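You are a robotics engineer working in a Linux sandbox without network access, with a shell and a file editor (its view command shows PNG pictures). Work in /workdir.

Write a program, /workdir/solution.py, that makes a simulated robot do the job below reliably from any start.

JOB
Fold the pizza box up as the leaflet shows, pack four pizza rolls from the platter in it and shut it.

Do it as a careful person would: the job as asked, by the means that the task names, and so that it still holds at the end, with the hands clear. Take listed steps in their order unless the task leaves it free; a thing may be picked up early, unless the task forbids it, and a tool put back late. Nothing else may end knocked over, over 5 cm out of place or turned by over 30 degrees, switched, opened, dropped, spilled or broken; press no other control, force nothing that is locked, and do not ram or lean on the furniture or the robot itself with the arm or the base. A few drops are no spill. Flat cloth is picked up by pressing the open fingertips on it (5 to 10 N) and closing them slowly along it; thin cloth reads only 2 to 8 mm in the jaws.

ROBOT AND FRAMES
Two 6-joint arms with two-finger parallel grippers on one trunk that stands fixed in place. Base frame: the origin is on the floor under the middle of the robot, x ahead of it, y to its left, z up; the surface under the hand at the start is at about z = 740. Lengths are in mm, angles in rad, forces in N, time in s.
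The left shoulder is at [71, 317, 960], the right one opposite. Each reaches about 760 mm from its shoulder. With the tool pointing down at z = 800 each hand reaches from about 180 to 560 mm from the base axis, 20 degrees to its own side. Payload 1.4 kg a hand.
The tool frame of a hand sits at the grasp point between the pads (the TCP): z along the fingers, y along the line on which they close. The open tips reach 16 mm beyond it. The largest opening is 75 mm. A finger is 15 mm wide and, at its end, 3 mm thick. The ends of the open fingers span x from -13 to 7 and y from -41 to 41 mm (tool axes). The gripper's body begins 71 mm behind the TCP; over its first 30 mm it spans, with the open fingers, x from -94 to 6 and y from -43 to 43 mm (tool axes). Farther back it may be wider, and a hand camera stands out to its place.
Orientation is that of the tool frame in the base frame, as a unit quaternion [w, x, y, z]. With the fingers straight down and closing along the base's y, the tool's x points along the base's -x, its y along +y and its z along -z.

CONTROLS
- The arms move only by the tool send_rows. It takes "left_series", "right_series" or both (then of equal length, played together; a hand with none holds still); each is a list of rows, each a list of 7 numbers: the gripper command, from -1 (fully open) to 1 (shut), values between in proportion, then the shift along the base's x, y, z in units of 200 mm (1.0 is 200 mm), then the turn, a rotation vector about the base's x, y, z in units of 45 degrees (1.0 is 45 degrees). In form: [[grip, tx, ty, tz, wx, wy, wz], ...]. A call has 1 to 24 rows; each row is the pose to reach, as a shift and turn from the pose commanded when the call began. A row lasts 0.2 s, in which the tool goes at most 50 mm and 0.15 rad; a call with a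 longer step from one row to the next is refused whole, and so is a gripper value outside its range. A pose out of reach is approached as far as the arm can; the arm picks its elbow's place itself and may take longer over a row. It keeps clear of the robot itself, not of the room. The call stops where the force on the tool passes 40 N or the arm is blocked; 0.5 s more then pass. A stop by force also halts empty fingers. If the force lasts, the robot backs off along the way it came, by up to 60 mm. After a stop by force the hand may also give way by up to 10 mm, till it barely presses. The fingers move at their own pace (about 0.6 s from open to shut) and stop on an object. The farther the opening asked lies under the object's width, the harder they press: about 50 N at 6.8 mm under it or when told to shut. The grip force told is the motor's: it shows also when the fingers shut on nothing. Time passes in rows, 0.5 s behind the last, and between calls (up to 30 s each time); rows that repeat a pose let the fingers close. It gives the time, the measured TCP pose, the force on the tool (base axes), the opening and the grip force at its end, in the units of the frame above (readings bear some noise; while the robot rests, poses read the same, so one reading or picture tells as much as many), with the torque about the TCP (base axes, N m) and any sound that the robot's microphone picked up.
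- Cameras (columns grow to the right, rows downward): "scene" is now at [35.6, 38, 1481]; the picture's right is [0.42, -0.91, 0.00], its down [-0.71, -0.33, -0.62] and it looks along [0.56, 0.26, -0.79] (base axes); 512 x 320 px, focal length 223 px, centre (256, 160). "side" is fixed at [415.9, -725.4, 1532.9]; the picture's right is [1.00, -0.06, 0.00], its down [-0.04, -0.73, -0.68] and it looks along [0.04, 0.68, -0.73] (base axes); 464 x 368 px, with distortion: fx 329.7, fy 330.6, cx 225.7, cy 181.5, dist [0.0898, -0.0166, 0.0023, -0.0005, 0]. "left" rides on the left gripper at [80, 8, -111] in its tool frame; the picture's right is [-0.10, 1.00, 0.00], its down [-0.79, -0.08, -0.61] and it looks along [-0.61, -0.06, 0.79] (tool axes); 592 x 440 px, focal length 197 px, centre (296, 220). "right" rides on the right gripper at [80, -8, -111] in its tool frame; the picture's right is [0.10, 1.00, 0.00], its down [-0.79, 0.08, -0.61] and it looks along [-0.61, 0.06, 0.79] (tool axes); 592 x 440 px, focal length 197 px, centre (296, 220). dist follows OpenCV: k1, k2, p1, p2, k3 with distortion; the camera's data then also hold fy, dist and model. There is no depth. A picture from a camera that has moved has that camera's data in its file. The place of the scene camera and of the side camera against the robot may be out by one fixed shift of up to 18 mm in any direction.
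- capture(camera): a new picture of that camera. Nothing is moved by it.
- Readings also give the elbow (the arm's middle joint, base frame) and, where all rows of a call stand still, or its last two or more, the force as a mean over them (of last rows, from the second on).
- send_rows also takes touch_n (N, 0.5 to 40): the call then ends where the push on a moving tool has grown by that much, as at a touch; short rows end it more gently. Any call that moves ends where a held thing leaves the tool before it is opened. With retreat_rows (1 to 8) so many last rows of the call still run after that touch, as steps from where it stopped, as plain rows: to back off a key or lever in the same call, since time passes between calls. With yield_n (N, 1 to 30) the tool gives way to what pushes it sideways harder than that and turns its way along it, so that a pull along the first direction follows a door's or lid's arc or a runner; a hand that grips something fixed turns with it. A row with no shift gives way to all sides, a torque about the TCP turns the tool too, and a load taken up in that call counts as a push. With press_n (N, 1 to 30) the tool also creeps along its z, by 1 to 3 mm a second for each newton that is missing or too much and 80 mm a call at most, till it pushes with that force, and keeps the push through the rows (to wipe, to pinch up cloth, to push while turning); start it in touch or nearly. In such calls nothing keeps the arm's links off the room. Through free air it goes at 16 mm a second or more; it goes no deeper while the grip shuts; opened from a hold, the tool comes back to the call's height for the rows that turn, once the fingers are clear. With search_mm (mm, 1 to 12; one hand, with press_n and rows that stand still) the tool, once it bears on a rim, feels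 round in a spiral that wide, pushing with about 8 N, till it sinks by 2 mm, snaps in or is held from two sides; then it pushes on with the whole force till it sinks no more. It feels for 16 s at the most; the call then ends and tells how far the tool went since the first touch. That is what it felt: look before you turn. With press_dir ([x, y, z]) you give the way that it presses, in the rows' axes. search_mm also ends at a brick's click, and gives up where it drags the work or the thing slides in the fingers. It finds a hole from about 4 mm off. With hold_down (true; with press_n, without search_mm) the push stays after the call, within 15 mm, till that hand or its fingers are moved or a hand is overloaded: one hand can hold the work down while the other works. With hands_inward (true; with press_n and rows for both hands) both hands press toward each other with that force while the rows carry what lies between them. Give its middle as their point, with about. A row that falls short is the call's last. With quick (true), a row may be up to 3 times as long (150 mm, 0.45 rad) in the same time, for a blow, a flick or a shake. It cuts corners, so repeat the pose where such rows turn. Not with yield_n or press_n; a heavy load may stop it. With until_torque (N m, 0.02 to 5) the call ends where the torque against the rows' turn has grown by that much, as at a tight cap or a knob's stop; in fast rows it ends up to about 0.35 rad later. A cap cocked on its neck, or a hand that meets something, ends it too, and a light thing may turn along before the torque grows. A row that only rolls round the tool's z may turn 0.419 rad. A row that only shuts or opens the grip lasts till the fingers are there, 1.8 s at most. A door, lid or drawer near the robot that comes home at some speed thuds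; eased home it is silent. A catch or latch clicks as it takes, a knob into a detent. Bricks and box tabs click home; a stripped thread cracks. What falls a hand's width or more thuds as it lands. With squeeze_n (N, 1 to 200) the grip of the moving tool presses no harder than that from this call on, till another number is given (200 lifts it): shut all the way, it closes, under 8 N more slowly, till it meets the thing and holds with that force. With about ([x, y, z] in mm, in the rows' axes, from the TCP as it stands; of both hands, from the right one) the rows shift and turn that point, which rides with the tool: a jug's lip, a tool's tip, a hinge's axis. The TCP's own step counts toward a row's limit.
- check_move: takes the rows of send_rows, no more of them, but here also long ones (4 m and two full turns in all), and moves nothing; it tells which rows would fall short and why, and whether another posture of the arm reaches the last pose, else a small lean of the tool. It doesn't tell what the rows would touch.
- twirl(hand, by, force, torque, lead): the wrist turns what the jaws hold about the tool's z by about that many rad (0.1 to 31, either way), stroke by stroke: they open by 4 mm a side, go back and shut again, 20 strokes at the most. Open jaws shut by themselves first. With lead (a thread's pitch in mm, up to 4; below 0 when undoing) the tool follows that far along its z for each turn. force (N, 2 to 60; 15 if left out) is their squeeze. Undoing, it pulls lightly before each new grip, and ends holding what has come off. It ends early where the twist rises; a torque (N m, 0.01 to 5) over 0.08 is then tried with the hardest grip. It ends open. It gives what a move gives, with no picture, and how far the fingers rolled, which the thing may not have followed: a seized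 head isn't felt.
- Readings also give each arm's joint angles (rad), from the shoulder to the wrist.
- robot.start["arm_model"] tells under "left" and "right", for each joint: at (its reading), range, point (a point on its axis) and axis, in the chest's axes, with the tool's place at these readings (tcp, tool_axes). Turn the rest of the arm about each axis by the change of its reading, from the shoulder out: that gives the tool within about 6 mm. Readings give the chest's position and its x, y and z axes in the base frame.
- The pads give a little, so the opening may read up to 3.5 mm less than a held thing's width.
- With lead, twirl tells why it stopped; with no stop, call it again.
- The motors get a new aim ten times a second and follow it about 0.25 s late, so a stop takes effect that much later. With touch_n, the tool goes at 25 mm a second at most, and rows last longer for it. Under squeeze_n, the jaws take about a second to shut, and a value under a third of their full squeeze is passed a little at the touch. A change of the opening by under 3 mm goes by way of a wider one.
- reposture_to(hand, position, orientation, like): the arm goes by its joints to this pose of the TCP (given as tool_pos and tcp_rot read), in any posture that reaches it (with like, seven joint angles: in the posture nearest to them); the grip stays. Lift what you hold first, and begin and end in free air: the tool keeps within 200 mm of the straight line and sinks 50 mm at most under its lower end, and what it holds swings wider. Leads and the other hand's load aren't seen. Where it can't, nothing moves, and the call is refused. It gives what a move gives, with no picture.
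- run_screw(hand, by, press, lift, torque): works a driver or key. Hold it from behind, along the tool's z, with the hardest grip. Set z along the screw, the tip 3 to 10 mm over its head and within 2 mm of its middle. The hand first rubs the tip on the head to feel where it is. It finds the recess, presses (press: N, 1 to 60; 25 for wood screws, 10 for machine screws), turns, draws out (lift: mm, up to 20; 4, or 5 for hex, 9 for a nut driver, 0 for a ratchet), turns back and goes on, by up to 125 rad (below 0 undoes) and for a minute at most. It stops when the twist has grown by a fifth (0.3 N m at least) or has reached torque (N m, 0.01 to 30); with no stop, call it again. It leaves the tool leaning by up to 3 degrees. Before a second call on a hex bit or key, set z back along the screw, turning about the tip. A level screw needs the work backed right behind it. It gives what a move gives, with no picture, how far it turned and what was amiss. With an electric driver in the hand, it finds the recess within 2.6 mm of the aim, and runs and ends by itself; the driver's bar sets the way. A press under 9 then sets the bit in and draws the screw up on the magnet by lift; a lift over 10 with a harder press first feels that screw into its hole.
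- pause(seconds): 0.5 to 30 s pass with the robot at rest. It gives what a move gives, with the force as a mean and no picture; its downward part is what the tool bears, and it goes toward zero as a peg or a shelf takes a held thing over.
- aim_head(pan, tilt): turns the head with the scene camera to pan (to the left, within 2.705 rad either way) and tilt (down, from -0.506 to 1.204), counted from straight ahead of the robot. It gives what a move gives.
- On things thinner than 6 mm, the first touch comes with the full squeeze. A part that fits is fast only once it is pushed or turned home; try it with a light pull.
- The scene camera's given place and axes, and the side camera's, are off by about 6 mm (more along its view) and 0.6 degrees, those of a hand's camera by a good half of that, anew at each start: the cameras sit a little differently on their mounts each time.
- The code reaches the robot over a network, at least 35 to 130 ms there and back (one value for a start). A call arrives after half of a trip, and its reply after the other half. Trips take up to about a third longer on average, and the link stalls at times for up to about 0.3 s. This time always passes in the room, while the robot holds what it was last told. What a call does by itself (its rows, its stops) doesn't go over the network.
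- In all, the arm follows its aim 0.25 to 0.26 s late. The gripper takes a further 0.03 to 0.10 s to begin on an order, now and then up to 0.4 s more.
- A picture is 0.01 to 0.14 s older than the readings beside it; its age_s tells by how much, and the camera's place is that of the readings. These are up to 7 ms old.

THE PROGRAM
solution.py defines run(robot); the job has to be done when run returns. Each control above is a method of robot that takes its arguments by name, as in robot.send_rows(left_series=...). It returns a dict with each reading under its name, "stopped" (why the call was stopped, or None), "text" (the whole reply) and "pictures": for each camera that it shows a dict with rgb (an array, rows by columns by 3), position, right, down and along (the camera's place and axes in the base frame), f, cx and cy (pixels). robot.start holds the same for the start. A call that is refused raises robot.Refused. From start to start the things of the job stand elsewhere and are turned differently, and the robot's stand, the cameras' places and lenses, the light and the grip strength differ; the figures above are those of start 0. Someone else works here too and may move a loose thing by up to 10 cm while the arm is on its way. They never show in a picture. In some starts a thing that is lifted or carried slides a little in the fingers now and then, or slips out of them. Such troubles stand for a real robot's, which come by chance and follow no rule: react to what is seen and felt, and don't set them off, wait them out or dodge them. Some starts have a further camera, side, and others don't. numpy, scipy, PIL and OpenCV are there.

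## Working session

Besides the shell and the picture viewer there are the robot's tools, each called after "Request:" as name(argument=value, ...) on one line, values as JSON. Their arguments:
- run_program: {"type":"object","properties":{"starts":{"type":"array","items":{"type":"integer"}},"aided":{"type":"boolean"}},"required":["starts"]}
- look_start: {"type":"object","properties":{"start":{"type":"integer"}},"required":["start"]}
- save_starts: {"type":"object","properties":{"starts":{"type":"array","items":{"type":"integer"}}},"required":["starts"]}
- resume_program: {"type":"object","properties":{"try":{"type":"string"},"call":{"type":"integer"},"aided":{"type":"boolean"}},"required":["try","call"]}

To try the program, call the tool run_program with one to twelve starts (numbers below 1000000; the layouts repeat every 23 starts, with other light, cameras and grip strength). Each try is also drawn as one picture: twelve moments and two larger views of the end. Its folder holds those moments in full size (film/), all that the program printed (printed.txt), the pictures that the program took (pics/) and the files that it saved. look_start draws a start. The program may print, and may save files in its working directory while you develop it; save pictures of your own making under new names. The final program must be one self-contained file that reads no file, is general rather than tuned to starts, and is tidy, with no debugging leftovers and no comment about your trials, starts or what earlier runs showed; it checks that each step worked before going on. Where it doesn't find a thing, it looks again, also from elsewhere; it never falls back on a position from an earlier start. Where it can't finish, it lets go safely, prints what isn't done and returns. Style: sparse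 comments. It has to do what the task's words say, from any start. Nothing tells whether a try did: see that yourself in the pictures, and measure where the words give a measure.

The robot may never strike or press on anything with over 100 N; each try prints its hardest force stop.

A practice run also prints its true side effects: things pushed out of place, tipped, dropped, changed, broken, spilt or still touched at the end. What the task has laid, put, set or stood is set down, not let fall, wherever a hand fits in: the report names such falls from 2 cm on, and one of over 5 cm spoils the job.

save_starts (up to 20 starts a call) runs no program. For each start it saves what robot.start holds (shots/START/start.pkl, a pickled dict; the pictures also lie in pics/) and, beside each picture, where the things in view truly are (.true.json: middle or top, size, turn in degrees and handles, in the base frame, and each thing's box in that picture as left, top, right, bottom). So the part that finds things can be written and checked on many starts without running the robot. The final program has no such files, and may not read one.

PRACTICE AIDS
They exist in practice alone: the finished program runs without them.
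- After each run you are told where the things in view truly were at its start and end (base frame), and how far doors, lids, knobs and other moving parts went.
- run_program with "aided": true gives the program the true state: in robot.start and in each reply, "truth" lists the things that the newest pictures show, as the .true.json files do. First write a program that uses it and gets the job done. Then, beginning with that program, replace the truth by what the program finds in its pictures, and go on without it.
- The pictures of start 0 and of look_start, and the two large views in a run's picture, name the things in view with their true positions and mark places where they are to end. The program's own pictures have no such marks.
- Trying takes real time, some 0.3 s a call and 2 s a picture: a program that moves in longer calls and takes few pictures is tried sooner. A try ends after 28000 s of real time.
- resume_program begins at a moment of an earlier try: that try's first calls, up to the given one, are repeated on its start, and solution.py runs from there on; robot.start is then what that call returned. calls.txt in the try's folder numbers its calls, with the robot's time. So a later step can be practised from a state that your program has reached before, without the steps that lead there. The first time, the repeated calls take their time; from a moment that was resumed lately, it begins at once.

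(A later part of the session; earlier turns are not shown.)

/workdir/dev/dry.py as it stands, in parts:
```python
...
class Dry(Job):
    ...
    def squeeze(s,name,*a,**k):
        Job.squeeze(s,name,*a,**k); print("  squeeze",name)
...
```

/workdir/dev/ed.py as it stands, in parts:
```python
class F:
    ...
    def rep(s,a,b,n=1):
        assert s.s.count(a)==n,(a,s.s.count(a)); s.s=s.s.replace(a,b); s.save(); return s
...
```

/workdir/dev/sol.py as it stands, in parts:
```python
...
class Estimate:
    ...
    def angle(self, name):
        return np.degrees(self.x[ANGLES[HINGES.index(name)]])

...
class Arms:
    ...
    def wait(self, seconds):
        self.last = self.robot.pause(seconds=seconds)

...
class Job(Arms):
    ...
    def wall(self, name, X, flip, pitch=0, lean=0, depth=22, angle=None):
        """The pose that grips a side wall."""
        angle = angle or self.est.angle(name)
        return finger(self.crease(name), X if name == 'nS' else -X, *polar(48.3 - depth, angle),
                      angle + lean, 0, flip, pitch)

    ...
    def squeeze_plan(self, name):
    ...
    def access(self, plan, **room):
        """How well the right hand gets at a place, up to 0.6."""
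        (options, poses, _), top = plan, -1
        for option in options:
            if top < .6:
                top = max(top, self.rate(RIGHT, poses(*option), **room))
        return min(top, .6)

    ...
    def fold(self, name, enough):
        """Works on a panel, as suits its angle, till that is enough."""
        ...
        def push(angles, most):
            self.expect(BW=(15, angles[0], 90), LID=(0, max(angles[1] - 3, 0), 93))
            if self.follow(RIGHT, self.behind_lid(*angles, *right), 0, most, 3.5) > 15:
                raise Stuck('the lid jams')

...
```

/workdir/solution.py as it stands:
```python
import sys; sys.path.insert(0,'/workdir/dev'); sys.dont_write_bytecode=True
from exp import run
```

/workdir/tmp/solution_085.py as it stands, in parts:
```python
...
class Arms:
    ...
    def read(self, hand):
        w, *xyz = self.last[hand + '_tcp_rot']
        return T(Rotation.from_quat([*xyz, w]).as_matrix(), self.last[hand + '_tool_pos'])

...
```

```bash
cd /workdir; sed -n 338,450p src/d_job.py; cat dev/x_lid.py; grep -n "def lasting" -A12 src/*.py; nproc; uptime
```

```text
        return min(top, .6)

    def ease(self, name, box):
        """With the box at this pose: how well the fingers get at a panel for each stage left."""
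        kept, self.est = self.est, copy.deepcopy(self.est)
        self.est.place(x_y_yaw(box), 1, 1)
        angle, rates = self.est.angle(name), []
        if angle < 15:
            rates.append(self.access(self.pinch_plan(name), gap=70))
        if angle < 58 or name == 'FL':
            rates.append(self.access(self.crimp_plan(name, [105]), skip=branch(name)))
        if name != 'FL':
            rates.append(max(self.access(self.crimp_plan(name, [PEAK[name]]), skip=branch(name)),
                             self.access(self.squeeze_plan(name), gap=70) - .3))
        self.est = kept
        return np.array(rates)

    def best_stand(self, name):
        goals = [self.stand(x, y, 100 if self.est.locked else 200)
                 for x, y in product(range(355, 480, 12), (-190, -160))]
        rates = [self.ease(name, goal) for goal in goals]
        rates = np.reshape([r[0] + r.min() / 2 for r in rates], (-1, 2))
        rates[1:-1] = (rates[:-2] + 2 * rates[1:-1] + rates[2:]) / 4
        away = [abs(goal[0, 3] - 390) + abs(goal[1, 3] + 190) for goal in goals]
        return goals[np.argmax(rates.ravel() - np.divide(away, 600))]

    def walls(self):
        return [name for name in ('nS', 'fS') if self.est.angle(name) > 33]

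    def fold(self, name, enough):
        """Works on a panel, as suits its angle, till that is enough."""
        for k in range(20):
            if enough(name):
                return
            self.park(LEFT)
            rates = self.ease(name, self.box)
            if self.walls() and (rates[0] < .1 or k == 0 and rates.min() < .25):
                self.settle(self.best_stand(name), 7)
            angle = self.est.angle(name)
            if angle < 15:
                self.pinch(name)
            elif angle > 58 and name != 'FL' and (self.bends[name] % 2 or self.access(
                    self.crimp_plan(name, [PEAK[name]]), skip=branch(name)) < .1):
                self.squeeze(name)
            elif not self.crimp(name) and self.est.angle(name) < 30:
                self.pinch(name)
        raise Stuck('a panel does not stay folded')

    def sides(self):
        for _ in range(5):
            if self.walls():
                break
            rate, name = max((self.ease(name, self.box)[:2].min(), name) for name in ('nS', 'fS'))
            if rate > 0:
                self.fold(name, lambda name: self.walls())
            else:
                self.drag(self.best_stand('fS'))
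        for name in sorted(('nS', 'fS'), key=self.est.angle):
            self.fold(name, self.creased)

    def lid_edges(self):
        """The flap gets a light crease only: its spring is what holds the shut lid."""
        for name in ('fW', 'FL', 'nW'):
            self.fold(name, self.creased)

    # The ears

    def ear_pose(self, name, flip, angle, wall=90):
        side, end = 1 if name[0] == 'n' else -1, 1 if name[1] == 'F' else -1
        y, z = polar(31.4, wall)
        R = rz(90 - 90 * end - side * end * angle)
        hinge = [end * 93.3, side * (91.6 + y), z + 1.5]
        return T(R @ rz(180 * flip) @ DOWN, hinge + R @ [45 if flip else 37, 0, 16])

    def ear_plan(self, name):
        """The fingers come down astride the ear, turned ahead by a lead that spares the wrist."""
        def poses(flip, lead, top):
            start, wall = self.est.angle(name), self.est.angle(name[0] + 'S')
            swing = [self.ear_pose(name, flip, a) for a in np.linspace(start + lead, top, 9)]
            astride = T(swing[0][:3, :3], self.ear_pose(name, flip, start, wall)[:3, 3])
            return [raised(astride, 40), astride] + swing

        return (product(FLIPS, (0, 8, 16, 24, 32, 40), (162, 155, 148, 140)), poses,
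                lambda flip, lead, top: lead / 100 - top / 50)

    def ear(self, name):
        def swing(a, b):
            return self.move(RIGHT, [(self.ear_pose(name, flip, angle), 0) for angle in
                                     np.linspace(a, b, int(abs(b - a) / 8) + 2)[1:]], turn=.149)

        options, poses, cost = self.ear_plan(name)
        flip, lead, top = self.approach(RIGHT, 32, options, poses, cost)
        start, astride = self.est.angle(name), poses(flip, lead, top)[1]
        rest = start + lead
        self.exact(RIGHT, raised(astride, 24), 32, 2)
        self.to(RIGHT, astride, step=15)
        held = self.grip(RIGHT, self.ear_pose(name, flip, rest, self.est.angle(name[0] + 'S')), 32)
        if held:
            if swing(rest, top):
                self.wait(1)
                self.bends[name] += self.jaws(RIGHT) > .8
            rest = lasting(top)
            swing(top, rest)
        self.let_go(RIGHT, self.ear_pose(name, flip, rest, 86), 26, 40)
        self.est.shake(4, 2)
        self.expect(**{name: (rest - 18, rest, rest + 9) if held else (start - 9, start, rest + 9)})
        self.look(RIGHT)

    def turn_in(self, name, least):
        """The more often an ear has been bent right over, the less it need seem to stay in."""
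        for _ in range(4):
            if self.bends[name] and self.est.angle(name) > least - 3 * min(self.bends[name], 4):
                return
import os
PK='/workdir/tmp/lid134.pkl'
s.est.lock(); s.clicked=True
for h in HANDS: s.opening[h]=s.jaws(h)
if os.path.exists(PK):
    s.est,s.rolls,s.head_error=pickle.load(open(PK,'rb'))
else:
    for n,a in dict(nBE=86,fBE=87,nW=93,fW=85,FL=54,BW=24,LID=0).items(): s.est.guess(n,a,1)
    s.find(); s.park(RIGHT)
    s.survey(LEFT,[(100,10,80,15),(110,30,100,25),(150,0,60,35),(30,0,110,20)])
    s.look(LEFT); s.park(LEFT); s.look_around(RIGHT); s.park(RIGHT)
    pickle.dump((s.est,s.rolls,s.head_error),open(PK,'wb'))
print('EST',s.est.x[:3],{n:round(s.est.angle(n)) for n in HINGES},s.robot.truth(True))
fol=Job.follow
def follow(s,hand,M,*a,fol=fol,**k):
    r=fol(s,hand,M,*a,**k)
    if hand==RIGHT:
        s.robot.th={'pizza box':s.robot.th['pizza box']}
        if 95<apply(M,[0,0,16])[2]<180 and apply(M,[0,0,16])[0]>-100: s.capture('side' if 'side' in s.robot.start.get('pictures',{}) else 'scene'); s.capture(LEFT); s.capture(RIGHT)
        print(' push',s.tip(hand),round(r,1),s.robot.truth(True))
    return r
Dev.follow=follow
try: s.swing_lid(); s.wait(3); s.check_lid(); print('SHUT')
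except Stuck as e: print('STUCK',e)
src/a_geometry.py:370:def lasting(peak, seconds=1):
src/a_geometry.py-371-    """The angle that a crease springs back to when it has been held so long at this one."""
src/a_geometry.py-372-    return peak * (.6 - .1 * np.exp(-seconds / 3))
src/a_geometry.py-373-
2
 05:23:55 up 21:58,  0 users,  load average: 0.02, 0.02, 0.06
```

```bash
cd /workdir; cat src/c_arms.py
```

```text
# ---- Moving and looking

class Arms:
    """Moves the hands to true poses in the box frame, and keeps track of the box."""

    def __init__(self, robot):
        self.robot, self.last, self.est = robot, robot.start, Estimate()
        self.command = {hand: self.read(hand) for hand in HANDS}
        self.opening = {hand: 75. for hand in HANDS}
        self.bias = {hand: np.zeros(3) for hand in HANDS}
        self.unsure, self.rolls, self.clicked = {}, [], False
        self.random = np.random.default_rng(0)

    @property
    def box(self):
        return self.est.box()

    @property
    def angles(self):
        return self.est.x[ANGLES]

    def crease(self, name):
        return crease(self.angles, name)

    def read(self, hand):
        w, *xyz = self.last[hand + '_tcp_rot']
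        return T(Rotation.from_quat([*xyz, w]).as_matrix(), self.last[hand + '_tool_pos'])

    def q(self, hand):
        return ik(hand, self.read(hand))[0]

    def at(self, hand):
        return inv(self.box) @ self.est.tool(hand, self.q(hand))

    def tip(self, hand):
        return apply(self.at(hand), [0, 0, 16])

    def jaws(self, hand):
        return self.last[hand + '_finger_gap']

    def tip_jacobian(self, hand, q, y=0):
        A, points, axes = joint_axes(hand, q)
        return np.cross(axes, (apply(A, [1, y, 16]) - points) / 1000)

    def aim(self, hand, M, force=None, y=0):
        """The command for a pose, led beyond it so that the soft joints give this force."""
        A = self.est.reading(hand, T(None, self.bias[hand]) @ self.box @ M)
        if force is None:
            return A
        q = ik(hand, A)[0]
        lead = self.tip_jacobian(hand, q, y) @ self.box[:3, :3] @ force / STIFFNESS
        X = fk(hand, q + lead)
        return fk(hand, q + lead / max(1, apart(A, X, 105, .36), abs(X[2, 3] - A[2, 3]) / 75))

    def row(self, hand, M, gap):
        shift, turn = change(self.command[hand], M)
        return [float(v) for v in (np.clip(1 - gap / 37.5, -1, 1), *shift / 200, *turn / rad(45))]

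    def play(self, hand, way, step=40, turn=.13, resumes=3, **options):
        """Sends the arm through pairs of a command and an opening; False if it was stopped."""
        A, gap, rows = self.command[hand], self.opening[hand], []
        reached = A
        for M, wanted in way:
            gap = gap if wanted is None else wanted
            for X in between(A, M, step, turn):
                if ik(hand, X)[1] < -.25:
                    raise Stuck('a pose is out of reach')
                rows += [(Y, gap) for Y in between(reached, within_reach(hand, X), 49.5, .1495)]
                reached = rows[-1][0]
            A = M
        while rows:
            size = int(np.ceil(len(rows) / np.ceil(len(rows) / 24)))
            series = [self.row(hand, M, gap) for M, gap in rows[:size]]
            self.last = self.robot.send_rows(**{hand + '_series': series}, **options)
            text = self.last['text']
            self.clicked |= 'click' in text
            cut = re.search(r'(?:stopped in|out of reach.*?) rows? (\d+)', text)
            done = min(int(cut[1]), size) if cut else size
            self.command[hand], self.opening[hand] = rows[done - 1]
            if self.last['stopped']:
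                self.command[hand] = self.read(hand)
                if resumes and 'left the tool' in text:
                    return self.play(hand, rows[done - 1:], step, turn, resumes - 1, **options)
            if cut or self.last['stopped']:
                return False
            rows = rows[size:]
        return True

    def move(self, hand, way, **options):
        """The way holds a pose and an opening, and where it presses a force and the tip's y."""
        commands = [(self.aim(hand, M, *push), gap) for M, gap, *push in way]
        return self.play(hand, commands, **options)

    def to(self, hand, M, gap=None, force=None, **options):
        return self.move(hand, [(M, gap, force)], **options)

    def stay(self, hand, rows, gap=None, **options):
        return self.play(hand, [(self.command[hand], gap)] * rows, **options)

    def wait(self, seconds):
        self.last = self.robot.pause(seconds=seconds)

    def exact(self, hand, M, gap=None, tolerance=1.5):
        """Goes to a pose and makes up for what friction and sag leave short."""
        for k in range(4):
            self.to(hand, M, gap)
            error = self.box[:3, :3] @ (M - self.at(hand))[:3, 3]
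            if norm(error) < tolerance or k == 3:
                return
            self.bias[hand] = np.clip(self.bias[hand] + np.clip(.8 * error, -8, 8), -15, 15)

    def follow(self, hand, M, gap=None, most=18, tolerance=2, tries=2):
        """Goes to a pose against a light resistance; gives how far the tip stays short."""
        q = ik(hand, self.aim(hand, M))[0]
        for _ in range(tries):
            lag = ik(hand, self.command[hand])[0] - self.q(hand)
            J = self.tip_jacobian(hand, self.q(hand)) / np.sqrt(STIFFNESS)[:, None]
            push = norm(np.linalg.lstsq(J, lag * np.sqrt(STIFFNESS), rcond=None)[0])
            going = self.play(hand, [(fk(hand, q + lag * min(1, most / (push + .01))), gap)], 12)
            short = norm(apply(M, [0, 0, 16]) - self.tip(hand))
            if short < tolerance or not going:
                break
        return short

    def clearance(self, hand, Q, gap, skip=(), fingers=True, others=None):
        """For each posture, the least clearance from room, card, rolls and the other arm."""
        P, r = spheres(hand, Q + self.est.joint_error(hand, Q[-1]), gap)
        near = clear_of_card(P, self.box, self.angles, skip)
        for xy in self.rolls:
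            near = np.minimum(near, np.hypot(np.maximum(norm(P[..., :2] - xy, axis=-1) - 26, 0),
                                             np.maximum(P[..., 2] - TABLE - 24, 0)))
        mate = other(hand)
        arms = [clear_of_arm(P, r, *spheres(mate, q, self.jaws(mate))) - 10
                for q in ([self.q(mate)] if others is None else others)]
        things = (near - r)[:, :None if fingers else -FINGER_BEADS].min(1)
        return np.min([clear_of_room(P, r, self.est.leaflet), things, *arms], 0)

    def route(self, hand, goal, gap):
        """Postures that lead to a command through free air, and their spare clearance."""
        poses = self.read(hand), goal
        ends = postures(hand, poses)[0]
        slack = self.clearance(hand, ends, gap) - 3

        def judge(via):
            stops = [ends[0], *via, ends[1]]
            Q = np.vstack([np.linspace(a, b, int(abs(b - a).max() / .07) + 2)[1:]
                           for a, b in zip(stops, stops[1:])])
            need = np.min([d + 60 * abs(Q - q).max(1) for d, q in zip(slack, ends)], 0)
            return Q, (self.clearance(hand, Q, gap) - np.minimum(need, 22)).min()

        best = judge([])
        for k in range(150):
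            if best[1] >= 0:
                break
            lift, via = (30, 60, 100, 150)[k % 4], []
            for M, q in zip(poses, ends):
                higher, margin = ik(hand, raised(M, lift))
                via.append(higher if margin > 0 else q - [0, lift / 400, 0, 0, 0, 0])
            if k > 3:
                detour = np.mean(via, 0) + self.random.normal(0, .35, 6) * [1, 1, 1, 1.5, 1.5, 1]
                via = [via[0], detour, via[1]][k % 3 == 0:3 - (k % 5 == 0)]
            via = np.clip(via, LIMITS[:, 0] + .05, LIMITS[:, 1] - .05)
            best = max(best, judge(via), key=lambda t: t[1])
        return best

    def resync(self, hand):
        astray = apart(self.command[hand], self.read(hand), 11, .05) > 1
        if astray:
            self.command[hand] = self.read(hand)
        return astray

    def travel(self, hand, M, gap=None, least=-15):
        self.bias[hand] = np.zeros(3)
        gap, goal = self.opening[hand] if gap is None else gap, self.aim(hand, M)
        Q, spare = self.route(hand, goal, gap)
        if spare < least:
            raise Stuck('there is no clear way')
        self.resync(hand)
        arrived = self.play(hand, [(fk(hand, q), gap) for q in Q[(len(Q) - 1) % 2::2]], 48, .145)
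        if not arrived or self.resync(hand) and not self.play(hand, [(goal, gap)]):
            raise Stuck('the arm was stopped on its way')

    def park(self, hand):
        if apart(self.read(hand), PARKED[hand], 60, .3) < 1:
            return
        q = self.q(hand)
        if q[2] < .9:
            self.play(hand, [(fk(hand, q + [0, -.35, .45, -.1, 0, 0]), None)])
        self.travel(hand, inv(self.box) @ PARKED[hand], least=-np.inf)

    def rate(self, hand, poses, gap=20, skip=NAMES, fingers=False, others=None):
        """Up to 1 for poses well within reach and clear; minus infinity if they won't do."""
        if any(ik(hand, self.box @ M)[1] < -.2 for M in poses[::-1]):
            return -np.inf
        Q, margin = postures(hand, [self.aim(hand, M) for M in poses])
        clear = self.clearance(hand, Q, gap, skip, fingers, others).min() if margin > .02 else -99
        if clear < -3:
            return -np.inf
        return min(margin / .25, clear / 15, 1) - (clear < 0) - .02 * abs(Q[0] - self.q(hand)).max()

    def choose(self, hand, options, poses, cost=lambda *option: 0, **room):
        top, best = -np.inf, None
        for option in sorted(options, key=lambda option: cost(*option)):
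            if 1 - cost(*option) > top:
                score = self.rate(hand, poses(*option), **room) - cost(*option)
                if score > top:
                    top, best = score, option
        if best is None:
            raise Stuck('the place is out of reach')
        return best

    def approach(self, hand, opening, options, poses, *cost, **room):
        """Goes to the first pose of the best option, and makes sure that the box is still there."""
        options = list(options)
        unseen = 0
        for _ in range(5):
            best, before = self.choose(hand, options, poses, *cost, **room), self.box
            self.travel(hand, poses(*best)[0], opening)
            if unseen == 2:
                return best
            seen, kept = self.look(hand), apart(before, self.box, 15, .08) < 1
            if seen and kept:
                return best
            unseen = unseen + 1 if kept else 0
            if apart(before, self.box, 45, .2) > 1:
                break
        raise Stuck('the box is no longer where it was')

    def capture(self, camera):
        return self.robot.capture(camera=camera)['pictures'][camera]

    def arm_mask(self, picture, hands):
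        mask = np.zeros(picture['rgb'].shape[:2], np.uint8)
        for hand in hands:
            P, radii = spheres(hand, self.q(hand), self.jaws(hand))
            P = apply(inv(camera_pose(picture)), P[0])
            for u, p, r in zip(project(picture, P), P, radii):
                if p[2] > r + 20:
                    size = (r + 12) * picture['f'] * norm(p) / p[2]**2
                    cv2.circle(mask, (int(u[0]), int(u[1])), int(size), 1, -1)
        return mask

    def view(self, hand, q=None, picture=None):
        picture = picture or self.capture(hand)
        hidden = self.arm_mask(picture, [other(hand)])
        hidden |= own_hand(picture, self.est.eye[hand], self.jaws(hand))
        return View(hand, self.q(hand) if q is None else q, picture, hidden)

    def priors(self, view):
        """Ever wider beliefs of where the box is, each with the trust that it deserves."""
        for wide in (0, 1, 2.5):
            prior, i = copy.deepcopy(self.est), PLAY[view.hand]
            prior.P[i, i] += (wide * PLAY_SPREAD)**2
            prior.shake(5 * wide, 2 * wide)
            yield prior, 1 - .04 * wide
        C = self.est.camera(view.hand, view.q)[0]
        for _, *place in locate(view.picture, view.hidden, C, self.angles, self.est.x[:3], 126, 40):
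            prior = copy.deepcopy(self.est)
            prior.place(place, 8, 3)
            yield prior, .8

    def explain(self, view, prior):
        """Fits a belief to a view, searching the angles of creases that are unsure or amiss."""
        new, merit = prior.updated(view, self.unsure)
        if new.share < .5:
            return new, merit
        again = False
        for name, fitting, showing in zip(HINGES, new.fitting[1:], new.showing[1:]):
            amiss = showing >= 12 and fitting < .3 * showing
            if new.loose(name) and (name in self.unsure or amiss):
                low, high = self.unsure.get(name, (-9, 111))
                tried = np.r_[new.angle(name), np.arange(low, high + 1, 3.)]
                scores = [new.score(view, **{name: a}) - abs(a - tried[0]) / 20 for a in tried]
                if name in self.unsure or max(scores) > scores[0] + 8:
                    again = True
                    for estimate in (prior, new):
                        estimate.guess(name, tried[np.argmax(scores)], 3)
        return prior.updated(view, start=new.x) if again else (new, merit)

    def fit(self, view):
        """Updates the estimate from a view, if the view bears it out."""
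        self.est.moved(view.hand, view.q)
        fits = []
        for k, (prior, trust) in enumerate(self.priors(view)):
            new, merit = self.explain(view, prior)
            fits.append((merit * trust, new))
            if trust < .85:  # the arm's errors may account for what looks like a move of the box
                unmoved = copy.deepcopy(self.est)
                unmoved.x[ANGLES] = prior.x[ANGLES]
                new, merit = unmoved.updated(view, start=new.x)
                fits.append((merit * (new.surprise < 30), new))
            new = max(fits, key=lambda t: t[0])[1]
            if new.count > 40 and new.share > (.84 if k < 2 else .66 if new.locked else .72):
                break
        good = new.count > 40 and new.share > (.56 if new.count > 100 else .66)
        if good:
            self.est, self.unsure = new, {}
        return good

    def viewpoint(self, hand, X, Y, z, leans, azimuths=range(0, 360, 30), gap=None):
        def poses(azimuth, lean):
            return [over(X, Y, z, azimuth, lean)]

        best = self.choose(hand, product(azimuths, leans), poses, gap=75, skip=(), fingers=True)
        self.travel(hand, poses(*best)[0], gap)

    def expect(self, **spans):
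        """For creases just worked on: the least, the likeliest and the greatest angle."""
        for name, (low, likely, high) in spans.items():
            self.est.guess(name, likely, 4)
            self.unsure[name] = low, high

    def look(self, hand):
        """Finds the box again; False if the hand had to go elsewhere for it."""
        if self.fit(self.view(hand)):
            return True
        self.est.shake(10, 4)
        self.look_around(hand)
        return False

    def look_around(self, hand):
        for X, Y, z in ((0, 30, 130), (-100, 60, 170), (70, 40, 110), (130, 0, 100)):
            try:
                self.viewpoint(hand, X, Y, z, (-35, -15, 15, 35))
            except Stuck:
                continue
            if self.fit(self.view(hand)):
                return
        raise Stuck('the box is not to be seen')

    def survey(self, hand, spots):
        """Learns the errors of an arm and of its camera from views of the blank."""
        shots = []
        for k, (X, Y, z, lean) in enumerate(spots):
            try:
                self.viewpoint(hand, X, Y, z, (-lean, lean), range(20 * k, 360, 60), 75)
            except Stuck:
                continue
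            shots.append((self.q(hand), self.capture(hand)))
            mount = inv(self.read(hand)) @ camera_pose(shots[-1][1])
        if not shots:
            raise Stuck('the blank is out of reach')
        eye = hand_eye([picture for _, picture in shots], mount)
        self.est.eye[hand] = mount if eye is None else eye
        if not [shot for shot in shots if self.fit(self.view(hand, *shot))]:
            del self.est.eye[hand]
            raise Stuck('the blank is not to be seen')
```

```bash
cd /workdir; cat > tmp/e1.py <<'E'
import sys; sys.path.insert(0,'dev')
from ed import F
f=F('d')
f.rep("""        for name in ('fW', 'FL', 'nW'):
            self.fold(name, self.creased)
""","""        for name in ('fW', 'FL', 'nW'):
            self.fold(name, self.creased)
            if name != 'FL':
                self.lean_in(name)

    def lean_in(self, name):
        \"\"\"A wing that leans outward could land on top of the side wall.\"\"\"
        if (self.est.angle(name) < 91 and self.bends[name] < 2
                and self.access(self.squeeze_plan(name), gap=70) > 0):
            self.squeeze(name)
            self.fold(name, self.creased)
""")
f.rep("(101, 38, 55), (77, 59, 72))]","(101, 38, 55), (79, 59, 72))]")
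f.rep("np.linspace([X, z - 15], [77, 59], 4)","np.linspace([X, z - 15], [79, 59], 4)")
f.rep("""            push((89, angle), 10)
""","""            push((89, angle), 10)
        self.wait(9)
""")
E
python3 tmp/e1.py; dev/mk; cat dev/ed.py; cat dev/dry.py
```

```text
class F:
    def __init__(s,p): s.p='/workdir/src/'+{'a':'a_geometry','b':'b_vision','c':'c_arms','d':'d_job'}[p]+'.py'; s.s=open(s.p).read()
    def rep(s,a,b,n=1):
        assert s.s.count(a)==n,(a,s.s.count(a)); s.s=s.s.replace(a,b); s.save(); return s
    def span(s,a,b,new):
        i=s.s.index(a); j=s.s.index(b,i+1); s.s=s.s[:i]+new+s.s[j:]; s.save(); return s
    def save(s): open(s.p,'w').write(s.s)
"""kinematic dry run: no physics, no pictures"""
import sys,pickle,glob,json,traceback,time; sys.path.insert(0,'/workdir/dev'); sys.dont_write_bytecode=True
import sol
from sol import *
np.set_printoptions(precision=1,suppress=True,linewidth=220,legacy='1.25')
EDGE=[286,210,278,286,254,218,258,290,218,314,348,246,204,324,272,200,236,278,330,272,278,266,276]
FOOT=[(720,660),(660,616),700,690,(680,708),(620,640),700,720,(736,676),752,754,660,640,802,690,(578,686),(626,666),(692,740),776,710,690,735,680]
def names():
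    f=sys._getframe(1); o=[]
    while f: o.append(f.f_code.co_name); f=f.f_back
    return o
class Rob:
    class Refused(Exception): pass
    def __init__(s,start): s.start=start; s.st={k:v for k,v in start.items() if k!='pictures'}; s.n=0; s.rows=0
    def aim_head(s,**k): pass
    def pause(s,**k): return s.st
    def send_rows(s,**k):
        h='left' if 'left_series' in k else 'right'; R=np.array(k[h+'_series']); A=s.job.command[h]; s.n+=1; s.rows+=len(R); prev=A
        for r in R:
            M=T(rotv(r[4:]*rad(45))@A[:3,:3],A[:3,3]+200*r[1:4]); assert apart(prev,M,50,.15)<=1; prev=M
        st=s.st=dict(s.st); st[h+'_tool_pos']=M[:3,3]; x,y,z,w=Rotation.from_matrix(M[:3,:3]).as_quat(); st[h+'_tcp_rot']=[w,x,y,z]
        N=names(); th=45 if 'carry' in N else 9 if 'seat' in N or 'press_tabs' in N else 3
        st[h+'_finger_gap']=max((1-R[-1,0])*37.5,th); st['stopped']=None; st[h+'_finger_force']=5; st['text']='click' if 'press_tabs' in N and 'let_go' not in N and 'grip' not in N and 'travel' not in N and 'exact' not in N else ''
        return st
class Dry(Job):
    def view(s,*a): return None
    def capture(s,c): return None
    def survey(s,hand,spots):
        for k,(X,Y,z,lean) in enumerate(spots):
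            try: s.viewpoint(hand,X,Y,z,(-lean,lean),range(20*k,360,60),75)
            except Stuck: print('   no survey spot',hand,k)
        s.est.eye[hand]=np.eye(4)
    def fit(s,v):
        N=names()
        if 'pinch' in N and 'approach' not in N:
            for n in s.unsure: s.est.guess(n,17,1)
        s.unsure={}; return True
    def follow(s,hand,M,gap=None,*a,**k): s.to(hand,M,gap); return 0
    def overview(s,pan=0):
        for h in HANDS: s.park(h)
        return None,None
    def find(s):
        s.overview(); s.survey(RIGHT,[(-20,0,50,0),(-130,20,90,20),(-230,30,90,20),(-30,30,70,20)])
    def squeeze(s,name,*a,**k):
        Job.squeeze(s,name,*a,**k); print("  squeeze",name)
    def choose(s,hand,options,poses,cost=lambda *o:0,**room):
        options=list(options); best=Job.choose(s,hand,options,poses,cost,**room); r=s.rate(hand,poses(*best),**room); N=[n for n in names()[1:] if n not in('approach',)]
        if V or r<.15 and N[0]!='viewpoint': print('  ',N[0],hand[0],best,round(r,2))
        return best
    def route(s,hand,goal,gap):
        Q,spare=Job.route(s,hand,goal,gap)
        if spare<-2: print('   tight',names()[2:5],hand,round(spare))
        return Q,spare
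    def shift(s,goal):
        Job.shift(s,goal); print('  shift',s.est.x[:2].round(),round(np.degrees(s.est.x[2])-90))
    def drag(s,goal):
        Job.drag(s,goal); print('  drag',s.est.x[:2].round())
    def carry(s,roll,take,spot,put):
        print('  carry',roll,take,spot,put) if V or max(take[1],put[1])>34 or take[1]!=put[1] else 0
        Job.carry(s,roll,take,spot,put); k=np.argmin([norm(p-roll) for p in s.in_box_frame(s.world)]); s.world[k]=apply(s.box,[*spot,0])[:2]
    def rolls_in_view(s,*a): return s.in_box_frame(s.world)
    def check_lid(s):
        s.park(LEFT); s.viewpoint(RIGHT,110,90,130,(-30,-15,15,30)); s.viewpoint(RIGHT,135,50,110,(-30,-15,15,30))
    def attempt(s,name,step):
        try: step(); return True
        except Stuck as e:
            print('  STUCK',name,e,'<'.join(f'{f.name}:{f.lineno}' for f in traceback.extract_tb(sys.exc_info()[2])[::-1] if f.filename.endswith('sol.py'))); return False
V='-v' in sys.argv
for L in [int(a) for a in sys.argv[1:] if a!='-v']:
    st=pickle.load(open(f'/workdir/shots/{L}/start.pkl','rb')); th=[t for f in glob.glob(f'/workdir/shots/{L}/pics/*.true.json') for t in (lambda d:d if isinstance(d,list) else d.get('things',d.get('truth')))(json.load(open(f)))]
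    box=next(t for t in th if t['name']=='pizza box'); rolls={tuple(t['centre'][:2]) for t in th if t['name']=='pizza roll'}
    r=Rob(st); j=r.job=Dry(r); j.est.place([*box['centre'][:2],rad((box['yaw']-90)%360)],1,1); j.est.edge=EDGE[L]; a,b=np.broadcast_to(FOOT[L],2); j.est.leaflet=[(b+(a-b)*y/-320,y) for y in range(-400,41,40)]; j.world=[np.array(x) for x in rolls]; j.rolls=list(j.world)
    sol.find_rolls=lambda *a:list(j.world)
    print('layout',L,j.est.x[:2],round(np.degrees(j.est.x[2])-90),'edge',EDGE[L],'rolls',len(rolls)); t=time.time()
    j.work(); print('  calls',r.n,'rows',r.rows,'cpu',round(time.time()-t))
```

```bash
cd /workdir; (OMP_NUM_THREADS=1 timeout 100 python3 -u dev/dry.py 2 3 4 5 6 7 > tmp/dA.txt 2>&1 &  OMP_NUM_THREADS=1 timeout 100 python3 -u dev/dry.py 8 9 10 11 18 19 > tmp/dB.txt 2>&1; wait); cat tmp/dA.txt tmp/dB.txt
```

```text
layout 2 [ 414. -140.] 11 edge 278 rolls 4
  shift [ 391. -190.] 0
  squeeze nS
  squeeze fW
  squeeze nW
  shift [ 360. -110.] 0
All done.
  calls 338 rows 1888 cpu 16
layout 3 [ 484. -270.] -43 edge 286 rolls 4
  shift [ 391. -190.] 0
  squeeze fW
  squeeze nW
  shift [ 360. -110.] 0
All done.
  calls 328 rows 1783 cpu 13
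layout 4 [ 438. -247.] -31 edge 254 rolls 4
  shift [ 385. -193.] 0
  squeeze fW
   crimp r (-40, 1, -40, 76.41347349219431, 144) 0.11
  squeeze nW
  shift [ 360. -118.] 0
All done.
  calls 334 rows 1728 cpu 11
layout 5 [ 442. -213.] -44 edge 218 rolls 4
  shift [ 385. -190.] 0
  squeeze fW
  squeeze nW
  shift [ 360. -110.] 0
All done.
  calls 326 rows 1683 cpu 10
layout 6 [448. -66.] 19 edge 258 rolls 4
  shift [ 391. -190.] 0
  squeeze nS
  squeeze fW
  squeeze nW
  shift [ 360. -110.] 0
All done.
  calls 335 rows 1872 cpu 12
layout 7 [ 534. -105.] -7 edge 290 rolls 4
   pinch r (-45, 1) 0.1
  shift [ 391. -190.] 0
  squeeze nS
  squeeze fW
  squeeze nW
  shift [ 362. -108.] 0
All done.
  calls 334 rows 1854 cpu 13
layout 8 [ 403. -276.] 38 edge 218 rolls 4
  shift [ 385. -190.] 0
  squeeze fW
  squeeze nW
  shift [ 360. -110.] 0
All done.
  calls 325 rows 1656 cpu 9
layout 9 [ 496. -313.] 9 edge 314 rolls 4
  shift [ 391. -212.] 0
  squeeze nS
  squeeze fW
   crimp r (-40, 1, -40, 76.41347349219431, 144) 0.15
  squeeze nW
  shift [ 386. -137.] 0
  shift [386. -84.] 0
All done.
  calls 352 rows 1858 cpu 15
layout 10 [ 496. -164.] 9 edge 348 rolls 4
  shift [ 403. -190.] 0
  shift [ 427. -190.] 0
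  squeeze nS
  shift [ 403. -190.] 0
  squeeze fW
  shift [ 439. -190.] 0
  squeeze nW
  shift [420. -76.] 0
  shift [420. -50.] 0
All done.
  calls 367 rows 2004 cpu 24
layout 11 [ 427. -237.] 11 edge 246 rolls 4
  shift [ 391. -190.] 0
  squeeze nS
  squeeze fW
  squeeze nW
  shift [ 360. -110.] 0
All done.
  calls 336 rows 1859 cpu 14
layout 18 [503. -91.] -14 edge 330 rolls 4
  shift [ 391. -190.] 0
  squeeze nS
  squeeze fW
  shift [ 415. -190.] 0
  squeeze nW
  shift [402. -68.] 0
All done.
  calls 340 rows 1797 cpu 20
layout 19 [ 418. -198.] 33 edge 272 rolls 4
  squeeze nS
  shift [ 385. -191.] 0
  squeeze fW
  squeeze nW
  shift [ 360. -116.] 0
All done.
  calls 334 rows 1786 cpu 13
```

```bash
cd /workdir; dev/mk final; cp solution.py tmp/solution_088.py; wc -l solution.py; python3 -c "import ast;ast.parse(open('solution.py').read())"; diff tmp/solution_085.py solution.py
```

```text
2020 solution.py
1539a1540,1548
>             if name != 'FL':
>                 self.lean_in(name)
> 
>     def lean_in(self, name):
>         """A wing that leans outward could land on top of the side wall."""
>         if (self.est.angle(name) < 91 and self.bends[name] < 2
>                 and self.access(self.squeeze_plan(name), gap=70) > 0):
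>             self.squeeze(name)
>             self.fold(name, self.creased)
1895c1904
<             return [horn(*place, *option) for place in ((125, 70, 55), (101, 38, 55), (77, 59, 72))]
---
>             return [horn(*place, *option) for place in ((125, 70, 55), (101, 38, 55), (79, 59, 72))]
1923c1932
<         for place in np.linspace([X, z - 15], [77, 59], 4):
---
>         for place in np.linspace([X, z - 15], [79, 59], 4):
1931a1941
>         self.wait(9)
```

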